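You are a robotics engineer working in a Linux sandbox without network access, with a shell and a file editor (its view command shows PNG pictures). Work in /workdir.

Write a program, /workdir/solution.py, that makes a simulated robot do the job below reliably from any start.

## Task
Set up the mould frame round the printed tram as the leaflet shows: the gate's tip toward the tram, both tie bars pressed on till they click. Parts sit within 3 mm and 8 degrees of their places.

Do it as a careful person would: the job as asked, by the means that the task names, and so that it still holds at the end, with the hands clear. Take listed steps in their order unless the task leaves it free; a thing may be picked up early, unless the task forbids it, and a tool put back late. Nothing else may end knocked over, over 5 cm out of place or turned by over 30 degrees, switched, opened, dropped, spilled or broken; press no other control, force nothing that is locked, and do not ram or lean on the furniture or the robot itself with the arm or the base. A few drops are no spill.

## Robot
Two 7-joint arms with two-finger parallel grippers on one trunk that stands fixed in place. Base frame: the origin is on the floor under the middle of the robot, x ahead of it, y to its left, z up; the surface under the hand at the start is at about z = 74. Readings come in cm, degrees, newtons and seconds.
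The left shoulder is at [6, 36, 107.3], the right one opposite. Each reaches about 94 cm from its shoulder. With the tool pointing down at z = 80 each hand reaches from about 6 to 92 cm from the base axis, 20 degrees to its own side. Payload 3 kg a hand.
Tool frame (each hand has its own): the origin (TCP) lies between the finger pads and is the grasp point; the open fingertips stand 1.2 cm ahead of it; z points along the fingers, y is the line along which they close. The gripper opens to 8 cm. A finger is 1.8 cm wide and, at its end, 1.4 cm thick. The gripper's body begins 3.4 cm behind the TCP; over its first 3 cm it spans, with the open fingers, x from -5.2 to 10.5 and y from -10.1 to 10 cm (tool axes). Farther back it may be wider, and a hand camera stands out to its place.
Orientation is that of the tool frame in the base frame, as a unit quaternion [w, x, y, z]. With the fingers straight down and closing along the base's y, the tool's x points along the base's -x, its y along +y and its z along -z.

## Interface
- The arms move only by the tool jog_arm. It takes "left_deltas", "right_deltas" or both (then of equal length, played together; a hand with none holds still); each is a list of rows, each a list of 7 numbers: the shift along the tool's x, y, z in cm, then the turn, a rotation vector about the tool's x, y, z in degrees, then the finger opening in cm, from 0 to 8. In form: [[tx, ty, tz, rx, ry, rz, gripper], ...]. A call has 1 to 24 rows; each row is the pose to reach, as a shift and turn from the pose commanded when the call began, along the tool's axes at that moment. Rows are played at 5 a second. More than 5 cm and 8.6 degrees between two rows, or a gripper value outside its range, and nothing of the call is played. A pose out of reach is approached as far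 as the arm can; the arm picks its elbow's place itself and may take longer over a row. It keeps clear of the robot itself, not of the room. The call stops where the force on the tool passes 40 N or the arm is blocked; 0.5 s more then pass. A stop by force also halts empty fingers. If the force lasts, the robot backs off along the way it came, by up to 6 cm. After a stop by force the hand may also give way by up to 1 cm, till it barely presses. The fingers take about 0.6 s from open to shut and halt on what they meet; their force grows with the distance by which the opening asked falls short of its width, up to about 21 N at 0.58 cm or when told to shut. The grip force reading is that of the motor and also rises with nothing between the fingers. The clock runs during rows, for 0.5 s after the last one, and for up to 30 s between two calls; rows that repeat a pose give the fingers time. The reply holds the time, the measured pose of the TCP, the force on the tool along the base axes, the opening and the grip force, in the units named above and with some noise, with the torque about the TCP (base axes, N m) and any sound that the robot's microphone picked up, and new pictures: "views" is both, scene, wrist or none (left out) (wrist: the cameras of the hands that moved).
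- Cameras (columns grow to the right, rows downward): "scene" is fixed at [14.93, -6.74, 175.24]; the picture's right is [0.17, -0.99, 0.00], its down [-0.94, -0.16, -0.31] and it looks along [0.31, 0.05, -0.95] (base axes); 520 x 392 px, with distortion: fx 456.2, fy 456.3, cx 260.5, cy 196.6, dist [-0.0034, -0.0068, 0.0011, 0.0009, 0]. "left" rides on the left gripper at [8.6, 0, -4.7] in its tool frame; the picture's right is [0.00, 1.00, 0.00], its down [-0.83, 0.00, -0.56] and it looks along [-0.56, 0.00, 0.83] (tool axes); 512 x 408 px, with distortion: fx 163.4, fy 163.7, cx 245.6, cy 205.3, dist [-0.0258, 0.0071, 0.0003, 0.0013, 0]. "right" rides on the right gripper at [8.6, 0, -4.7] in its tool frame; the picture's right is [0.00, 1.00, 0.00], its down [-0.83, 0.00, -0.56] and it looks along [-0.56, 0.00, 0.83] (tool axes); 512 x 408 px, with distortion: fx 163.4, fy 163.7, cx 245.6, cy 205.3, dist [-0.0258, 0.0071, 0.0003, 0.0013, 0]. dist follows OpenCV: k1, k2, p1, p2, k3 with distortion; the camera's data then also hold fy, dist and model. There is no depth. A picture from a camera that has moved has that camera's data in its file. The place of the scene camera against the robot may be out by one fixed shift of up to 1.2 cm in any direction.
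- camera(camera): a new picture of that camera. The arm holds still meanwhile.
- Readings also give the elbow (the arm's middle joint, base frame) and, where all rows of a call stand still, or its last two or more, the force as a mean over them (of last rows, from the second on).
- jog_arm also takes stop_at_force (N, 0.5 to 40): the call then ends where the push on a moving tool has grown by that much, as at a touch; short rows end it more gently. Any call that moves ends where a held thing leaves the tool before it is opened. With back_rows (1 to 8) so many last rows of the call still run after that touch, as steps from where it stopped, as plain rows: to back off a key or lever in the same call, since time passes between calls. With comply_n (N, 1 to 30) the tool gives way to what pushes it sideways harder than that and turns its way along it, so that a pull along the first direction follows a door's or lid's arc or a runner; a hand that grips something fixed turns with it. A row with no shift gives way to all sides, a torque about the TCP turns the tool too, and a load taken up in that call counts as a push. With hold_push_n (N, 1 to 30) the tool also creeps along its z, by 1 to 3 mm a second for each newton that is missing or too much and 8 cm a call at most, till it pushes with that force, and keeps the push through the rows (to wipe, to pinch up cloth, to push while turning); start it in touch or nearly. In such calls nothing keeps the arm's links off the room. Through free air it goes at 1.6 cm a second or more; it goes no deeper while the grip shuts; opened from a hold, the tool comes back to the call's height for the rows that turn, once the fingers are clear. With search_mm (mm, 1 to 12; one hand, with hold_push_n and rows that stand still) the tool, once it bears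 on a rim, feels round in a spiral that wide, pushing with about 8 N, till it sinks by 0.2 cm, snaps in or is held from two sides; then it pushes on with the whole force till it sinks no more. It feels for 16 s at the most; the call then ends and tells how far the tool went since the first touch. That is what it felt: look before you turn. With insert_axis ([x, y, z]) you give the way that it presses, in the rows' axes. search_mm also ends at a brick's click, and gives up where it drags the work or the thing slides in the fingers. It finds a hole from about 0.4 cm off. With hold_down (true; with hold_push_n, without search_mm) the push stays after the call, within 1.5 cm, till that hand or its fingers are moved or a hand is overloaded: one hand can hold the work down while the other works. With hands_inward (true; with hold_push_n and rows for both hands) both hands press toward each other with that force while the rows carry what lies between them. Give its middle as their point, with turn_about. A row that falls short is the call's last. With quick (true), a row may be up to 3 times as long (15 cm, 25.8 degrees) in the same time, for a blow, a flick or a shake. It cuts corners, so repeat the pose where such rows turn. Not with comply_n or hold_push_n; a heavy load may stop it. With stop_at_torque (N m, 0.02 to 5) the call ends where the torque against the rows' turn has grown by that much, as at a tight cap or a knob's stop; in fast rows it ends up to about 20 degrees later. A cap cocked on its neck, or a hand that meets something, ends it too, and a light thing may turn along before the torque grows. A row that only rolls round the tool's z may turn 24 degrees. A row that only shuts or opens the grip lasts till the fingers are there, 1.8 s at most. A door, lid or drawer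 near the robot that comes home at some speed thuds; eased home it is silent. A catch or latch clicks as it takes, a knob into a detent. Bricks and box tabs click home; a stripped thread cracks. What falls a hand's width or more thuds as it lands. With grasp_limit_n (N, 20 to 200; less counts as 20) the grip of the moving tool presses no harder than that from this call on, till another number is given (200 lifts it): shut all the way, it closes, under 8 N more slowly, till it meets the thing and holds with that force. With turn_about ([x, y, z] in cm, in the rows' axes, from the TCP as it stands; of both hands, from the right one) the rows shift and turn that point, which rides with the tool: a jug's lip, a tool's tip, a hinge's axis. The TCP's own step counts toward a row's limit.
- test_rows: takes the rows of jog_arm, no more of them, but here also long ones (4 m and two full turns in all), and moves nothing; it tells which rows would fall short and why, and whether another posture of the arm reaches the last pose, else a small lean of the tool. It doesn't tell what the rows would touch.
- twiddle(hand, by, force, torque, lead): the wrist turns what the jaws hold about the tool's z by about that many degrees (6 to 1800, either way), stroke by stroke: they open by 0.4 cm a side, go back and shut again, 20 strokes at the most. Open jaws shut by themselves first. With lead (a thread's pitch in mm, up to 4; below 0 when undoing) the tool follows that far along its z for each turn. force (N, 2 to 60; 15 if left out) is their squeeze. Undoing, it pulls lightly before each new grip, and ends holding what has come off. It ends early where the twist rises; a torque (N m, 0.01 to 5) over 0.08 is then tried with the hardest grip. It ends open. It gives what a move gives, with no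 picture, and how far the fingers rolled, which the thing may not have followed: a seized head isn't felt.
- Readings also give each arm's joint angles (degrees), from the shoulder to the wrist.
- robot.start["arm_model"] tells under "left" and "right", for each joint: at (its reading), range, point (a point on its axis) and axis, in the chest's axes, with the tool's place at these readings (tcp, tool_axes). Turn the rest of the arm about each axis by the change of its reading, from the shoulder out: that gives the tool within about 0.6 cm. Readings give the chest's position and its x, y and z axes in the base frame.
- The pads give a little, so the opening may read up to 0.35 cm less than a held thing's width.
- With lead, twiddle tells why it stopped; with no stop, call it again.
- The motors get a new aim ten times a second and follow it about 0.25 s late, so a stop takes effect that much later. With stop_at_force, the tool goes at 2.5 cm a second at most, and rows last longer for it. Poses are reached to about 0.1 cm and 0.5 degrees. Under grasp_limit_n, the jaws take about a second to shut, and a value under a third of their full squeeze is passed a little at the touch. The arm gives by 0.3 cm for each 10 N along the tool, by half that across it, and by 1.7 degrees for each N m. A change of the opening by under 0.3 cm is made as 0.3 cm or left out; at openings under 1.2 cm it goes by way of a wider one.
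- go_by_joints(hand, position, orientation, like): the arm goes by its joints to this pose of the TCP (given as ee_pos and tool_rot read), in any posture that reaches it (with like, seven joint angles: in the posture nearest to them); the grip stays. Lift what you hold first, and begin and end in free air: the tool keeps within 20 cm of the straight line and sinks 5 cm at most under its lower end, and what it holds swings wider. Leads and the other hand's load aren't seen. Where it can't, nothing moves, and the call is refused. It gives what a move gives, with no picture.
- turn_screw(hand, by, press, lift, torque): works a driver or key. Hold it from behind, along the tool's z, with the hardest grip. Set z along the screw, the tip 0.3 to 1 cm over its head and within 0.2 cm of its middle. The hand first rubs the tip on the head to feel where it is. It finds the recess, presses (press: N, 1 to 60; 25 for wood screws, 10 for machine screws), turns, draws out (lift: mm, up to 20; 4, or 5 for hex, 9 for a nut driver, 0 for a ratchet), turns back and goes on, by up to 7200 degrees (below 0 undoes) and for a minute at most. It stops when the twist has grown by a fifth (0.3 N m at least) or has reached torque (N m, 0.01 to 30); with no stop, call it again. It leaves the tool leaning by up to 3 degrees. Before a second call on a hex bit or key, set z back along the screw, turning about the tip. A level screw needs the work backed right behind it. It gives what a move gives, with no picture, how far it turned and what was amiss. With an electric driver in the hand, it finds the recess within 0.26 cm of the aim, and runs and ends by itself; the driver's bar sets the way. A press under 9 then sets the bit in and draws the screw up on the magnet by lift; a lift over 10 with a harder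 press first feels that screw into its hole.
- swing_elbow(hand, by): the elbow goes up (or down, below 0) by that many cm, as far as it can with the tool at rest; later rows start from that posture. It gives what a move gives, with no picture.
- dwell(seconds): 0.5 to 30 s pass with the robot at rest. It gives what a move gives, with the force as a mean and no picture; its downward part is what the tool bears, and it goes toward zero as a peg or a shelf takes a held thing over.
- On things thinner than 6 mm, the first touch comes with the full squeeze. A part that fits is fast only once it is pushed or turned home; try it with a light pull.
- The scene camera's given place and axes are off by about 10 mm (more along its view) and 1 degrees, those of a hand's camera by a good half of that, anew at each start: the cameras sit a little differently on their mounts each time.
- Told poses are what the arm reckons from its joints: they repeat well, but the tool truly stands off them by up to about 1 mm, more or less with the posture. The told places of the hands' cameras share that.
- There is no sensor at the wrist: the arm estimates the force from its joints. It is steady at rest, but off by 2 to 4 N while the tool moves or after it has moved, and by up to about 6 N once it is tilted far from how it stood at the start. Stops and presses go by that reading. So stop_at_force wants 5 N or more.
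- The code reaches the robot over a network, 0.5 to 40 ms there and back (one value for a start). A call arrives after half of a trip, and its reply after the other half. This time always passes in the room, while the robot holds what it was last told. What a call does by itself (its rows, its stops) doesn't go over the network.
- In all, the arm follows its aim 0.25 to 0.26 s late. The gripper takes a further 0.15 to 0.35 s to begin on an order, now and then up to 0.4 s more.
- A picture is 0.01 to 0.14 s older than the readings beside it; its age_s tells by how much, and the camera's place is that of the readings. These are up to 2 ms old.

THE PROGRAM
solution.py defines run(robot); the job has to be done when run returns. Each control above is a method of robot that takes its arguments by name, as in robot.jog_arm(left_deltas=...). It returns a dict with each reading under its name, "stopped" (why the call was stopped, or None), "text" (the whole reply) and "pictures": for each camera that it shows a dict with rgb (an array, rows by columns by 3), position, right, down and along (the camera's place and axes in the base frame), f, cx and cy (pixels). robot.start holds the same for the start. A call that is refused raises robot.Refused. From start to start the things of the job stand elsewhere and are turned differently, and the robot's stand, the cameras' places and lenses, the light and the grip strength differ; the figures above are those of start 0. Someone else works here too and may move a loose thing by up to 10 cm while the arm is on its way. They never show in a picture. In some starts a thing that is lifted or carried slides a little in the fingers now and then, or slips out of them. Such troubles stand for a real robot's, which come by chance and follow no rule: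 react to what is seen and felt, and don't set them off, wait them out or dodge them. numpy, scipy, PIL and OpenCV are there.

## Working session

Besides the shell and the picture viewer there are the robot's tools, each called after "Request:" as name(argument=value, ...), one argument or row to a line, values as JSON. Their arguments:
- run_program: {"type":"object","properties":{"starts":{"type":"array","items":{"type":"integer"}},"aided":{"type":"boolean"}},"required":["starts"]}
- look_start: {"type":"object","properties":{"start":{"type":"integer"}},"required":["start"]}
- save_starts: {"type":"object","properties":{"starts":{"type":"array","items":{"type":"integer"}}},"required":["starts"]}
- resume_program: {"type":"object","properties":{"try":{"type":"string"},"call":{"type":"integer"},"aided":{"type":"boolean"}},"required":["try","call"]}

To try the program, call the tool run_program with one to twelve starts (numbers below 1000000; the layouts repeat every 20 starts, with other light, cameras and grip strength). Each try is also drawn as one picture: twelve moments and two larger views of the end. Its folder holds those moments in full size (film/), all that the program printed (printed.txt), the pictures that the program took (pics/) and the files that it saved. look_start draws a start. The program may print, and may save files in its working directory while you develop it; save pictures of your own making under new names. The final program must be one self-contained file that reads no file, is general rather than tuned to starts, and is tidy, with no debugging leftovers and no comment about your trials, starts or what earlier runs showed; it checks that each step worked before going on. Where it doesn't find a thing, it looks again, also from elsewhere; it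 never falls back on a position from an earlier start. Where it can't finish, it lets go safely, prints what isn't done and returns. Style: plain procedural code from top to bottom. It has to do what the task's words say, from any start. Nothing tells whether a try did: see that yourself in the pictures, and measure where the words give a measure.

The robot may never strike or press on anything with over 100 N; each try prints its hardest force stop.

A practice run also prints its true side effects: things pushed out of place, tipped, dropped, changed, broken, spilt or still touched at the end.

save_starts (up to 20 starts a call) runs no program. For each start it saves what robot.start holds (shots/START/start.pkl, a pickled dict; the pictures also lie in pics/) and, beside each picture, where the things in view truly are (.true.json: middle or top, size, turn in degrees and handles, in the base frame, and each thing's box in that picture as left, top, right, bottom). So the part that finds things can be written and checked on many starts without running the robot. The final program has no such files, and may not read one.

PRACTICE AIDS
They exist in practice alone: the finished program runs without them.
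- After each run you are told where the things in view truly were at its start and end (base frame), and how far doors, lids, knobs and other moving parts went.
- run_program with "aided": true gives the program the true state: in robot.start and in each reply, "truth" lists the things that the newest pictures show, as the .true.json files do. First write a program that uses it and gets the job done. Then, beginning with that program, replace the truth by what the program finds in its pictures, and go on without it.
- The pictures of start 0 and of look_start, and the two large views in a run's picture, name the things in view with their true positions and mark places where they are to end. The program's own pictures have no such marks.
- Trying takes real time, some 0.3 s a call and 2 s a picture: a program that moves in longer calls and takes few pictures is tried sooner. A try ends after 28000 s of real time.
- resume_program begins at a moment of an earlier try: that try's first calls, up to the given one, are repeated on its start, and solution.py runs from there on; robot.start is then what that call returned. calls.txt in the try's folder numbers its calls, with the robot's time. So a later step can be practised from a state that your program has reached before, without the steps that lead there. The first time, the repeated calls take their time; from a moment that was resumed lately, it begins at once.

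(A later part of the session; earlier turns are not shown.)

```bash
cd /workdir && wc -l src/*.py && cat mk.sh dw.sh lg.sh && cat hooks/drop.py && cat src/z_dev.py
```

```text
   225 src/a_head.py
   156 src/b_see.py
   163 src/c_find.py
   215 src/c_lying.py
   106 src/d_room.py
   186 src/e_move.py
   184 src/g_survey.py
   342 src/h_plan.py
   229 src/k_pick.py
    83 src/y_run.py
   107 src/z_dev.py
  1996 total
#!/bin/sh
# mk.sh dev | final
cd /workdir
if [ "$1" = final ]; then cat src/[a-y]_*.py > solution.py; else cat src/[a-z]_*.py > solution.py; fi
python -c "import ast;ast.parse(open('solution.py').read())" && wc -l solution.py
#!/bin/sh
cd /workdir; ./mk.sh dev; cat hooks/drop.py >> solution.py; echo "$1" >> solution.py
#!/bin/sh
# main events of a run
grep -h "TAKEOVER\|WAY_UP\|FIND_LYING\|CHOOSE\|PRINT\|DROP\|IN_PLACE\|OPEN_SPOT\|search=\|40 N\|thud" /workdir/runs/$1*/log.txt | sed 's/ [a-z_]*<[a-z_]* / /' | cut -c1-${2:-190}

# ======== drop hook (development only)
_rng = np.random.default_rng(int(abs(1000 * np.sin(_tm.time()))))
_dropped = {}
_DROP = {'bed': 1, 'cone': 3, 'tram': 1, 'gate': 1, 'long wall': 2, 'short wall': 2, 'tie bar': 2}
_jog2 = jog
def jog(hand, poses, **o):
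    load = job.load
    if load and load.hand == hand and not o and getattr(load, 'goal', None) is not None:
        kind = load.part.kind
        if not hasattr(load, 'rows'):
            want = _dropped.get(kind, 0) < _DROP.get(kind, 0) and job.__dict__.get('fresh', True)
            load.rows = int(_rng.integers(*_ROWS)) if want else 10 ** 6
        if load.rows < len(poses):
            k = load.rows; batch = poses[:k + 3][:22]
            rows = [[*map(float, to_row(inverse(job.aim[hand]) @ p)), 0.0 if i < k else min(load.width + 2, 8.0)] for i, p in enumerate(batch)]
            job.reply = job.robot.jog_arm(**{f"{hand}_deltas": rows})
            job.aim[hand] = batch[-1]; job.opening[hand] = 8.0
            _dropped[kind] = _dropped.get(kind, 0) + 1; job.fresh = False
            job.load, job.focus = None, tool_pose(hand)[:2, 3]
            _log('DROP', kind, _show(tool_pose(hand)))
            raise Setback("it slipped out of the fingers")
        load.rows -= len(poses)
    return _jog2(hand, poses, **o)
_fill = fill
def fill(kind, place):
    job.fresh = True
    return _fill(kind, place)
_fill1 = fill
def fill(kind, place):
    ok = _fill1(kind, place)
    if not ok:
        _log('PRINT', 'GAVE UP', kind)
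        if job.load: set_down(place)
    return ok or kind in ('cone', 'tram', 'gate', 'tie bar')
_SKIP = ()
_fill2 = fill
def fill(kind, place):
    return kind in _SKIP or _fill2(kind, place)
_ROWS = (1, 12)


# ======== development hooks (not part of the final program)
import pickle as _pk, time as _tm, sys as _sys, re as _re, builtins as _bi
np.set_printoptions(suppress=True, linewidth=200, precision=2)
_n = [0]; _calls = [0]; _fits = []
_logf = open('log.txt', 'w')
def _names():
    f = _sys._getframe(3); names = []
    while f and len(names) < 2:
        if f.f_code.co_name[0] not in '<_' and f.f_code.co_name not in ('fit', 'jog', 'wrapped'): names.append(f.f_code.co_name)
        f = f.f_back
    return names
def _log(*a):
    _bi.print('#%d' % _calls[0], '<'.join(_names()), *a, file=_logf, flush=True)
def print(*a):
    _log('PRINT', *a); _bi.print(*a)
def _show(T): return '(%.2f %.2f %.2f|%.1f t%.1f)' % (*T[:3, 3], np.degrees(np.arctan2(T[1, 0], T[0, 0])), np.degrees(np.arccos(min(1, abs(T[2, 2])))))
_make_view = make_view
def make_view(hand, picture, tool, opening):
    v = _make_view(hand, picture, tool, opening)
    v.n = _n[0]; _n[0] += 1
    p = {k: x for k, x in picture.items() if k != 'rgb'}
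    p['png'] = cv2.imencode('.png', picture['rgb'])[1]
    p['load'] = job.load and (job.load.part.kind, job.load.in_hand); p['call'] = _calls[0]
    _pk.dump((hand, p, tool, opening, [(t.kind, t.pose, t.place) for t in job.things]), open('view%03d.pkl' % v.n, 'wb'))
    return v
_fit = fit; _slides = []
def fit(thing, views, others, spread, reaches, frame=None, *a, **k):
    T, s = _fit(thing, views, others, spread, reaches, frame, *a, **k)
    who = _sys._getframe(1).f_code.co_name
    if who == 'judged': _slides.append((s, T))
    elif who not in ('best_fit', 'walls_in', 'find_base', 'free_fit'):
        F = shift(*thing.pose[:3, 3]) if frame is None else frame
        _fits.append((thing.kind, thing.pose, T, [v.n for v in views], [(t.kind, t.pose) for t in others], spread, reaches, frame))
        _log('fit%d' % (len(_fits) - 1), thing.kind, 'v%d' % views[-1].n, _show(T), 'd', to_row(inverse(F) @ T @ inverse(thing.pose) @ F), 's%.2f' % s)
    return T, s
_seen = seen_in_hand
def seen_in_hand(view, load):
    _slides.clear(); T = _seen(view, load)
    d = lambda T: to_row(inverse(view.tool) @ T @ inverse(load.in_hand))
    s1, T1 = max(_slides[1:] or _slides, key=lambda x: x[0])
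    _fits.append((load.part.kind, view.tool @ load.in_hand, T, [view.n], [(t.kind, t.pose) for t in job.things]))
    _log('HAND fit%d' % (len(_fits) - 1), load.part.kind, 'v%d' % view.n, 'H0 %.2f' % _slides[0][0], d(_slides[0][1])[[0, 1, 5]], 'H1 %.2f' % s1, d(T1)[[0, 2, 4]], '' if T is _slides[0][1] else 'SLID %s' % d(T)[[0, 2, 4]])
    return T
_jog = jog
def jog(hand, poses, **o):
    r = None
    try:
        r = _jog(hand, poses, **o)
        return r
    finally:
        snd = [l for l in job.reply['text'].split('\n') if l.strip() and not _re.match(r'time|left_|right_|chest|stopped|stops so|.*joints allow', l)]
        if o or r or snd or _sys._getframe(1).f_code.co_name != 'move':
            why = _re.sub(r'stopped in row \d+ \(\w+ hand\): ', '', job.reply['stopped'] or '')
            _log('jog', hand[0], ' '.join('%s=%s' % (k[:6], x) for k, x in o.items() if k != 'insert_axis'), _show(tool_pose(hand)), 'miss', tool_pose(hand)[:3, 3] - poses[-1][:3, 3], 'F', reading(hand, 'wrist_force'), 'w%.2f' % reading(hand, 'grip_width'), 'TOUCH' if 'as much as' in why else why[:110], snd or '')
def _wrap(name, text):
    f = globals()[name]
    def wrapped(*a, **k):
        t = _tm.process_time(); r = f(*a, **k); t = _tm.process_time() - t
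        s = text(r, *a)
        if s: _log(name.upper(), s, '%.0fs' % t if t > 2 else '')
        return r
    globals()[name] = wrapped
def _plan(p, kind, *a):
    if not p: return kind + ' NONE ' + ' '.join(_show(t.pose) for t in loose(kind))
    if hasattr(p, 'grip'): return '%s %s %s cost %.1f grip %s open %.1f %s' % (kind, _show(p.part.pose), p.hand, p.cost, _show(p.grip), p.opening, 'TURN %d lean %.0f' % (p.pitch, np.degrees(np.arcsin(p.start[2, 0]))) if hasattr(p, 'pitch') else ('EDGE' if 'wall' in kind else 'RELAY') if p.goal is None else '')
    return '%s %s %s cost %.1f PUSH %s to %s' % (kind, _show(p.part.pose), p.hand, p.cost, _show(p.start), (p.slide, p.drop))
_wrap('choose', _plan)
_wrap('refit', lambda r, t, *v: '%s %.2f' % (t.kind, r))
_wrap('in_place', lambda r, t, v: '%s %s' % (t.kind, r))
_wrap('find', lambda r, kind, *a: kind + ' ' + ' '.join('%s%.2f' % (_show(t.pose), t.score) for t in r))
_wrap('find_rack', lambda r, *a: 'rack ' + ' '.join('%s%s%.2f' % (t.kind[0], _show(t.pose) if t.kind == 'block' else '', t.score) for t in r))
_wrap('untangle', lambda r, h: '%s %s' % (h[0], reading(h, 'joint angles').round()))
_wrap('plan_takeover', lambda r, l, *a: _show(r[0].pose) + ' ' + _plan(r[1], l.part.kind))
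_wrap('right_way_up', lambda r, w, v, o: 'FLIP' * (r is not w.pose) + ' up %s from %d views' % (r[:3, 2], len(v)))
_wrap('open_spot', lambda r, *a: _show(r[0]))
def _lie(t): return '%s (%.2f %.2f %.2f) rest%d tilt %.0f s%.2f' % (t.kind, *centre(t), rest_of(t.pose), np.degrees(np.arccos(np.clip(t.pose[2, 2], -1, 1))), getattr(t, 'score', 0))
def _true(kind, n):
    name = {'bed': 'parting bed', 'cone': 'locating cone', 'tram': 'printed tram', 'gate': 'pouring gate', 'long wall': 'long mould wall', 'short wall': 'short mould wall', 'tie bar': 'tie bar'}[kind]
    return [t for t in _truth.get(n, []) if t['name'] == name]
_lying = []
def _found(r, g, V, others):
    _lying.append((g.kind, g.pose, r.pose, [v.n for v in V], [(t.kind, t.pose) for t in others]))
    T = min(_true(g.kind, V[0].n), key=lambda t: np.linalg.norm(centre(r) - t['centre']), default=None)
    return 'L%d v%d+%d ' % (len(_lying) - 1, V[0].n, len(V)) + _lie(r) + (' TRUE %s tilt %s' % (T['centre'], T['tilt']) if T else '')
_wrap('find_lying', _found)
class _Robot:
    def __init__(s, r): s.r = r; s.start = r.start; s.Refused = r.Refused
    def __getattr__(s, name):
        def call(**k):
            _calls[0] += 1
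            r = getattr(s.r, name)(**k)
            _bi.print('#%d' % _calls[0], name, r.get('text'), file=_raw, flush=True)
            if r.get('truth') and name == 'camera': _truth[_n[0]] = r['truth']
            return r
        return call
_raw = open('raw.txt', 'w'); _truth = {}
_run = run
def run(robot):
    try:
        _run(_Robot(robot))
    finally:
        _pk.dump({k: x for k, x in vars(job).items() if k in ('mount', 'base')}, open('job.pkl', 'wb'))
        _pk.dump(_lying, open('lying.pkl', 'wb'))
        _pk.dump((_fits, _truth), open('fits.pkl', 'wb'))
        np.savez_compressed('maps.npz', s=job.surroundings, m=getattr(job, 'mat', 0))
```

```bash
cd /workdir && cat src/a_head.py src/b_see.py
```

```text
"""Sets up the mould frame round the printed tram, in the leaflet's order.

Lengths are in cm and angles in degrees. A pose is a 4 x 4 matrix in the robot's base frame.
The frame's own axes are u (toward the red arrow), v (across) and z (up from the table).
"""
import functools
import itertools
from types import SimpleNamespace

import cv2
import numpy as np
from scipy import ndimage
from scipy.spatial import ConvexHull
from scipy.spatial.transform import Rotation

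TABLE = 74.0
SIDE = {"left": 1, "right": -1}
SMALL_PARTS = ("bed", "tram", "gate", "cone", "tie bar")

job = SimpleNamespace()


class Setback(Exception):
    """A step did not work."""


def check(condition, complaint):
    if not condition:
        raise Setback(complaint)


# ---------------------------------------------------------------- poses

def shift(x=0.0, y=0.0, z=0.0):
    pose = np.eye(4)
    pose[:3, 3] = x, y, z
    return pose


def turn(axis, angle):
    pose = np.eye(4)
    pose[:3, :3] = Rotation.from_euler(axis, angle, degrees=True).as_matrix()
    return pose


def from_row(row):
    """The pose of a shift and a rotation vector."""
    pose = shift(*row[:3])
    pose[:3, :3] = Rotation.from_rotvec(np.array(row[3:6], float), degrees=True).as_matrix()
    return pose


def to_row(pose):
    return np.r_[pose[:3, 3], Rotation.from_matrix(pose[:3, :3]).as_rotvec(degrees=True)]


def inverse(pose):
    return np.linalg.inv(pose)


def apply(pose, points):
    return points @ pose[:3, :3].T + pose[:3, 3]


def unit(vectors):
    return vectors / np.linalg.norm(vectors, axis=-1, keepdims=True)


def gap(a, b):
    """The distance and the angle between two poses."""
    row = to_row(inverse(a) @ b)
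    return np.linalg.norm(row[:3]), np.linalg.norm(row[3:])


def apart(a, b):
    """The level distance between two poses."""
    return np.hypot(*(a[:2, 3] - b[:2, 3]))


def bearing(vector):
    return np.degrees(np.arctan2(vector[1], vector[0]))


def upright(pose):
    return shift(*pose[:3, 3]) @ turn("z", bearing(pose[:3, 0]))


DOWN = turn("y", 180)


# ---------------------------------------------------------------- shapes

def rect(x0, x1, y0, y1, z):
    return np.array([[x, y, z] for x in (x0, x1) for y in (y0, y1)], float)


def box(x0, x1, y0, y1, z0, z1):
    return np.vstack([rect(x0, x1, y0, y1, z0), rect(x0, x1, y0, y1, z1)])


def stack(x, y, *levels):
    """A convex solid of rectangles about (x, y), each given as (half length, half width, z)."""
    return np.vstack([rect(x - a, x + a, y - b, y + b, z) for a, b, z in levels])


def lathe(x, y, *levels):
    """A convex solid of circles about (x, y), each given as (radius, z)."""
    angles = np.radians(np.arange(0, 360, 15))
    return np.array([[x + r * np.cos(a), y + r * np.sin(a), z] for r, z in levels for a in angles])


def face_planes(solid):
    return np.unique(ConvexHull(solid).equations.round(6) + 0.0, axis=0)


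def skin_points(solids, spacing):
    """Points spread over the faces of convex solids."""
    points = []
    for solid in solids:
        for triangle in solid[ConvexHull(solid).simplices]:
            n = int(np.linalg.norm(triangle - np.roll(triangle, 1, 0), axis=1).max() / spacing) + 1
            points.append(np.array([(i, j, n - i - j) for i in range(n + 1) for j in range(n + 1 - i)]) @ triangle / n)
    points = np.vstack(points)
    return np.vstack([*solids, points[np.unique((points / spacing).round(), axis=0, return_index=True)[1]]])


def make_shape(solids, spacing):
    """A union of convex solids, with points along its outer edges and over its faces."""
    planes = [face_planes(solid) for solid in solids]
    edges = []
    for solid in solids:
        hull = ConvexHull(solid)
        for face, corners in enumerate(hull.simplices):
            for k, other in enumerate(hull.neighbors[face]):
                normals = hull.equations[[face, other], :3]
                p, q = solid[np.delete(corners, k)]
                length = np.linalg.norm(q - p)
                if other > face and normals[0] @ normals[1] < 0.999 and length > 0.08:
                    n = max(1, int(length / spacing))
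                    edges += [[p + (q - p) * (i + 1) / (n + 1), (q - p) / length, *normals] for i in range(n)]
    edges = np.array(edges)
    point, a, b = edges[:, 0], edges[:, 2], edges[:, 3]
    cosine = (a * b).sum(1, keepdims=True)
    covered = np.zeros(len(edges), bool)
    for probe in (a + unit(cosine * a - b), b + unit(cosine * b - a), a + b):
        for faces in planes:
            covered |= ((point + 0.01 * probe) @ faces[:, :3].T + faces[:, 3]).max(1) < 0
    corners = np.vstack(solids)
    low, high, skin = corners.min(0), corners.max(0), skin_points(solids, 0.4)
    return SimpleNamespace(solids=solids, planes=planes, edges=edges[~covered], skin=skin, corners=corners,
                           low=low, high=high, middle=(low + high) / 2, radius=np.linalg.norm(high - low) / 2)


PLATE, POST, STUD = 1.19, 6.45, 7.17
BED, POCKET, WALL = 1.65, 1.15, 5.1
SHORT_SLOT, LONG_SLOT = 7.235, 3.135
BED_STUDS = [(-4.70, -1.80), (-4.70, 1.80), (2.77, 1.80)]
TRAM_POCKET, GATE_POCKET = -0.60, 5.01
BLOCK_SLOTS, BLOCK_FLOOR = (-6.9, -2.3, 2.3, 6.9), 0.8


def base_solids():
    lip = POST - 0.15
    post = [np.vstack([box(6.34, 7.02, 2.24, 2.915, PLATE, lip), rect(6.34, 6.87, 2.24, 2.765, POST)]),
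            np.vstack([box(6.34, 8.13, 3.353, 4.025, PLATE, lip), rect(6.34, 8.13, 3.5, 4.025, POST)]),
            np.vstack([box(7.455, 8.13, 2.24, 4.025, PLATE, lip), rect(7.605, 8.13, 2.24, 4.025, POST)]),
            box(6.82, 7.61, 2.715, 3.505, PLATE, POST),
            stack(SHORT_SLOT, LONG_SLOT, (0.34, 0.34, POST), (0.34, 0.34, 7.02), (0.225, 0.225, STUD))]
    arrow = np.array([[u, v, z] for u, v in ((8.42, 0), (9.72, 1.21), (9.72, -1.21)) for z in (1.0, PLATE + 0.02)])
    return [box(-9.97, 9.97, -5.17, 5.17, 0, PLATE), box(-12.17, 12.17, -1.17, 1.17, 0, 0.4), arrow,
            stack(-4.5, 0, (0.69, 0.69, PLATE), (0.69, 0.69, 1.82)),
            stack(3.0, 0, (0.43, 0.43, PLATE), (0.43, 0.43, 1.82))] + [
        solid * [i, j, 1] for solid in post for i in (-1, 1) for j in (-1, 1)]


def bed_solids():
    ends = [(-6.945, -3.235), (2.04, 4.07), (5.945, 6.945)]
    return ([box(x0, x1, -2.127, 2.127, 0, BED) for x0, x1 in ends]
            + [box(-6.235, 6.235, 1.036, 2.856, 0, BED) * [1, side, 1] for side in (-1, 1)]
            + [box(4.0, 6.0, 0.935, 2.127, 0, BED) * [1, side, 1] for side in (-1, 1)]
            + [box(-6.0, 6.0, -2.0, 2.0, 0, POCKET)]
            + [lathe(x, y, (0.35, BED), (0.35, 2.23)) for x, y in BED_STUDS])


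def tram_solids():
    body = stack(0, 0, (2.42, 0.9, 0), (2.56, 1.0, 0.22), (2.56, 1.0, 1.87), (2.56, 0.66, 2.11))
    return [body] + [stack(x, 0, (0.32, 0.32, 2.0), (0.32, 0.32, 2.2)) for x in (-1.4, 0, 1.4)]


def gate_solids():
    tip = np.array([[x, side * y, z] for x, y, heights in ((-0.89, 0.69, (0.73, 1.68)), (-2.87, 0.24, (1.04, 1.36)))
                    for z in heights for side in (-1, 1)])
    return [stack(0, 0, (0.8, 0.8, 0), (0.89, 0.89, 0.25), (0.89, 0.89, 1.95)), tip]


SHAPES = {
    "base": make_shape(base_solids(), 0.25),
    "bed": make_shape(bed_solids(), 0.2),
    "cone": make_shape([lathe(0, 0, (0.68, 0), (0.68, 1.11), (0.455, 1.645))], 0.1),
    "tram": make_shape(tram_solids(), 0.15),
    "gate": make_shape(gate_solids(), 0.12),
    "long wall": make_shape([box(-6.78, 6.78, -0.2, 0.2, 0, WALL)], 0.2),
    "short wall": make_shape([box(-2.68, 2.68, -0.2, 0.2, 0, WALL)], 0.15),
    "tie bar": make_shape([box(-4.025, 4.025, -0.9, 0.9, 0, 1.3)], 0.15),
    "block": make_shape([box(-4.0, 4.0, -8.8, 8.8, 0, 1.8)], 0.25),
}


def finger_solids(opening):
    """The two fingers in the tool frame."""
    y = opening / 2
    pad = box(-0.9, 0.9, y, y + 1.45, -0.7, 1.2)
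    shank = np.vstack([rect(-0.9, 0.9, y + 0.6, y + 1.5, -0.7), box(-1.05, 1.05, y + 1.1, y + 2.65, -3.4, -2.4)])
    return [solid * [1, side, 1] for solid in (pad, shank) for side in (-1, 1)]


BODY = [stack(0, 0, (2.1, 10.2, -3.4), (3.3, 10.2, -8)), box(-5.2, 0, -1.7, 1.7, -7, -4.4),
        box(0, 10.5, -1.6, 1.6, -7, -3.4)]
WRIST = [box(-3.3, 3.3, -10.2, 10.2, -12.6, -8), box(-5.2, 10.5, -1.7, 1.7, -10, -7),
         box(-4.4, 4.4, -9, 9, -19, -12.6), lathe(0, 0, (5.6, -12.6), (6.5, -26))]
FINGER_SKIN = skin_points(finger_solids(0.02), 0.2)
BODY_SKIN = np.vstack([skin_points(BODY, 0.45), skin_points(WRIST, 1.2)])
SHAPES["hand"] = make_shape(finger_solids(6.6) + BODY + WRIST, 5)


# ---------------------------------------------------------------- pictures

def make_view(hand, picture, tool, opening):
    """A hand camera's picture, white-balanced on the gripper's grey body."""
    image = picture["rgb"].astype(np.float32)
    grey = np.median(image[375:400, 60:450].reshape(-1, 3), axis=0)
    image *= grey.mean() / grey
    image *= 130 / np.percentile(image[:300].mean(2), 65)
    axes = np.c_[picture["right"], picture["down"], picture["along"]]
    told = shift(*picture["position"])
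    told[:3, :3] = Rotation.from_matrix(axes).as_matrix()
    lens = (picture["f"], picture["fy"], picture["cx"] - 0.5, picture["cy"] - 0.5, *picture["dist"])
    return SimpleNamespace(hand=hand, image=image, told=told, lens=lens, tool=tool, opening=opening, colours={})


def camera_pose(view):
    return view.told @ job.mount[view.hand]


def project(view, points):
    """The pixels of points; those that are not in front of the camera land far outside."""
    fx, fy, cx, cy, k1, k2, p1, p2, k3 = view.lens
    local = apply(inverse(camera_pose(view)), points)
    ahead = local[..., 2] > 0.33 * np.linalg.norm(local, axis=-1)
    depth = np.where(ahead, local[..., 2], 1e3)
    x, y = local[..., 0] / depth, local[..., 1] / depth
    r = x * x + y * y
    gain = 1 + r * (k1 + r * (k2 + r * k3))
    pixels = np.stack([fx * (x * gain + 2 * p1 * x * y + p2 * (r + 2 * x * x)) + cx,
                       fy * (y * gain + p1 * (r + 2 * y * y) + 2 * p2 * x * y) + cy], -1)
    pixels[~ahead] = -1e4
    return pixels


def sample(image, pixels, how=cv2.INTER_LINEAR):
    pixels = pixels.astype(np.float32)
    return cv2.remap(image, pixels[..., 0], pixels[..., 1], how)


def silhouette(view, solids, pose):
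    mask = np.zeros(view.image.shape[:2], np.uint8)
    for solid in solids:
        pixels = project(view, apply(pose, solid))
        pixels = pixels[pixels[:, 0] > -5e3]
        if len(pixels) > 2:
            cv2.fillConvexPoly(mask, cv2.convexHull((pixels * 16).astype(np.int32)), 255, cv2.LINE_AA, 4)
    return mask > 200


def open_area(view):
    """The pixels that the hand itself does not cover."""
    fingers = silhouette(view, finger_solids(view.opening), view.tool)
    body = project(view, apply(view.tool, np.array([[2.2, 0, -3.4]])))[0, 1]
    area = cv2.dilate(fingers.astype(np.uint8), np.ones((3, 3), np.uint8)) == 0
    area[int(body) - 3:] = area[:3] = area[:, :3] = area[:, -3:] = False
    return area.astype(np.uint8)


def hidden(points, eye, things):
    """Which of the points lie behind one of the things, seen from the eye."""
    result = np.zeros(len(points), bool)
    for thing in things:
        local = apply(inverse(thing.pose), points)
        rays = apply(inverse(thing.pose), eye) - local
        shape = SHAPES[thing.kind]
        near = np.flatnonzero(np.linalg.norm(np.cross(shape.middle - local, unit(rays)), axis=1) < shape.radius)
        for faces in shape.planes if len(near) else ():
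            height = local[near] @ faces[:, :3].T + faces[:, 3] + 0.005
            slope = rays[near] @ faces[:, :3].T
            crossing = -height / np.where(abs(slope) < 1e-9, 1e-9, slope)
            enter = np.where(slope <= -1e-9, crossing, 0).max(1)
            leave = np.where(slope > -1e-9, crossing, 1).min(1)
            result[near] |= leave > enter + 1e-5
    return result


def make_thing(kind, pose):
    return SimpleNamespace(kind=kind, pose=pose, place=None)


def visible_edges(view, thing, others):
    """Points on the edges of a thing that show in a view, and the edges' directions."""
    eye = camera_pose(view)[:3, 3]
    edges = SHAPES[thing.kind].edges
    rays = unit(apply(inverse(thing.pose), eye) - edges[:, 0])
    a, b = (rays * edges[:, 2]).sum(1), (rays * edges[:, 3]).sum(1)
    sharp = (edges[:, 2] * edges[:, 3]).sum(1) < 0.8
    edges = edges[(a * b < 0) | (sharp & (np.minimum(a, b) > 0.15))]
    points = apply(thing.pose, edges[:, 0])
    shown = sample(view.area, project(view, points)[None], cv2.INTER_NEAREST)[0] > 0
    edges, points = edges[shown], points[shown]
    shown = ~hidden(points, eye, [thing, *others])
    return points[shown], edges[shown, 1] @ thing.pose[:3, :3].T


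def match_edges(view, thing, others, reach):
    """For each visible edge point: the pixels to the nearest edge in the picture, their change
    for each cm that the point moves, and how clear that edge is."""
    points, along = visible_edges(view, thing, others)
    pixels = project(view, points)
    change = np.stack([project(view, points + 0.01 * axis) - pixels for axis in np.eye(3)], -1) / 0.01
    tangent = (change @ along[..., None])[..., 0]
    long_enough = np.linalg.norm(tangent, axis=1) > 0.25 * np.linalg.norm(change, axis=(1, 2))
    points, pixels, change, tangent = (a[long_enough] for a in (points, pixels, change, tangent))
    if not len(points):
        return points, np.zeros(0), points, np.zeros(0)
    tangent = unit(tangent)
    normal = tangent[:, ::-1] * [-1, 1]
    steps = np.arange(-reach - 1, reach + 1.01, 0.5)
    lines = pixels[:, None] + steps[:, None] * normal[:, None]
    profile = sum(sample(view.image, lines + k * tangent[:, None], cv2.INTER_CUBIC) for k in (-1, 0, 1)) / 3
    contrast = np.linalg.norm(profile[:, 2:] - profile[:, :-2], axis=2)
    before, peak, after = contrast[:, :-2], contrast[:, 1:-1], contrast[:, 2:]
    merit = (peak >= before) * (peak > after) * peak * np.exp(-(steps[2:-2] / reach) ** 2)
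    best = np.arange(len(points)), merit.argmax(1)
    curve = np.minimum(before[best] - 2 * peak[best] + after[best], -1e-6)
    offset = steps[2:-2][best[1]] + np.clip(0.25 * (before[best] - after[best]) / curve, -0.5, 0.5)
    clarity = np.clip((peak[best] - 4) / 16, 0, 1) * (merit[best] > 0)
    return points, offset, (normal[:, None] @ change)[:, 0], clarity


def motion_rows(points, slopes, frame):
    """How the pixels change when the points make a small shift and turn about a frame."""
    local, slopes = apply(inverse(frame), points), slopes @ frame[:3, :3]
    return np.c_[slopes, np.radians(np.cross(local, slopes))]


def fit(thing, views, others, spread, reaches, frame=None, mount_spread=(0,) * 6):
    """Lays the edges of a thing on those in the views. Spread is how far its pose may be off about
    the frame, mount_spread how far the camera's may be. Returns the pose and the share of edges found."""
    frame = shift(*thing.pose[:3, 3]) if frame is None else frame
    stiffness = 1 / np.maximum(np.r_[spread, mount_spread], 1e-4) ** 2
    total, pose, support = np.zeros(12), thing.pose, 0.0
    for reach in reaches:
        rows, offsets, clarities = [], [], []
        for view in views:
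            points, offset, slopes, clarity = match_edges(view, make_thing(thing.kind, pose), others, reach)
            rows.append(np.c_[motion_rows(points, slopes, frame), -motion_rows(points, slopes, camera_pose(view))])
            offsets.append(offset)
            clarities.append(clarity)
        rows, offsets, clarities = np.vstack(rows), np.concatenate(offsets), np.concatenate(clarities)
        if len(rows) < 8:
            return thing.pose, 0.0
        step = np.zeros(12)
        for scale in (0.6, 0.4, 0.3, 0.2, 0.2, 0.2):
            weights = clarities / (1 + ((offsets - rows @ step) / (scale * reach)) ** 2)
            step = np.linalg.solve(rows.T @ (rows * weights[:, None]) + np.diag(stiffness),
                                   rows.T @ (weights * offsets) - stiffness * total)
        total += step
        pose = frame @ from_row(total[:6]) @ inverse(frame) @ thing.pose
        if any(mount_spread):
            job.mount[views[0].hand] = job.mount[views[0].hand] @ from_row(step[6:])
        support = np.mean(np.sqrt(clarities) * (abs(offsets - rows @ step) < 0.8))
    return pose, support
```

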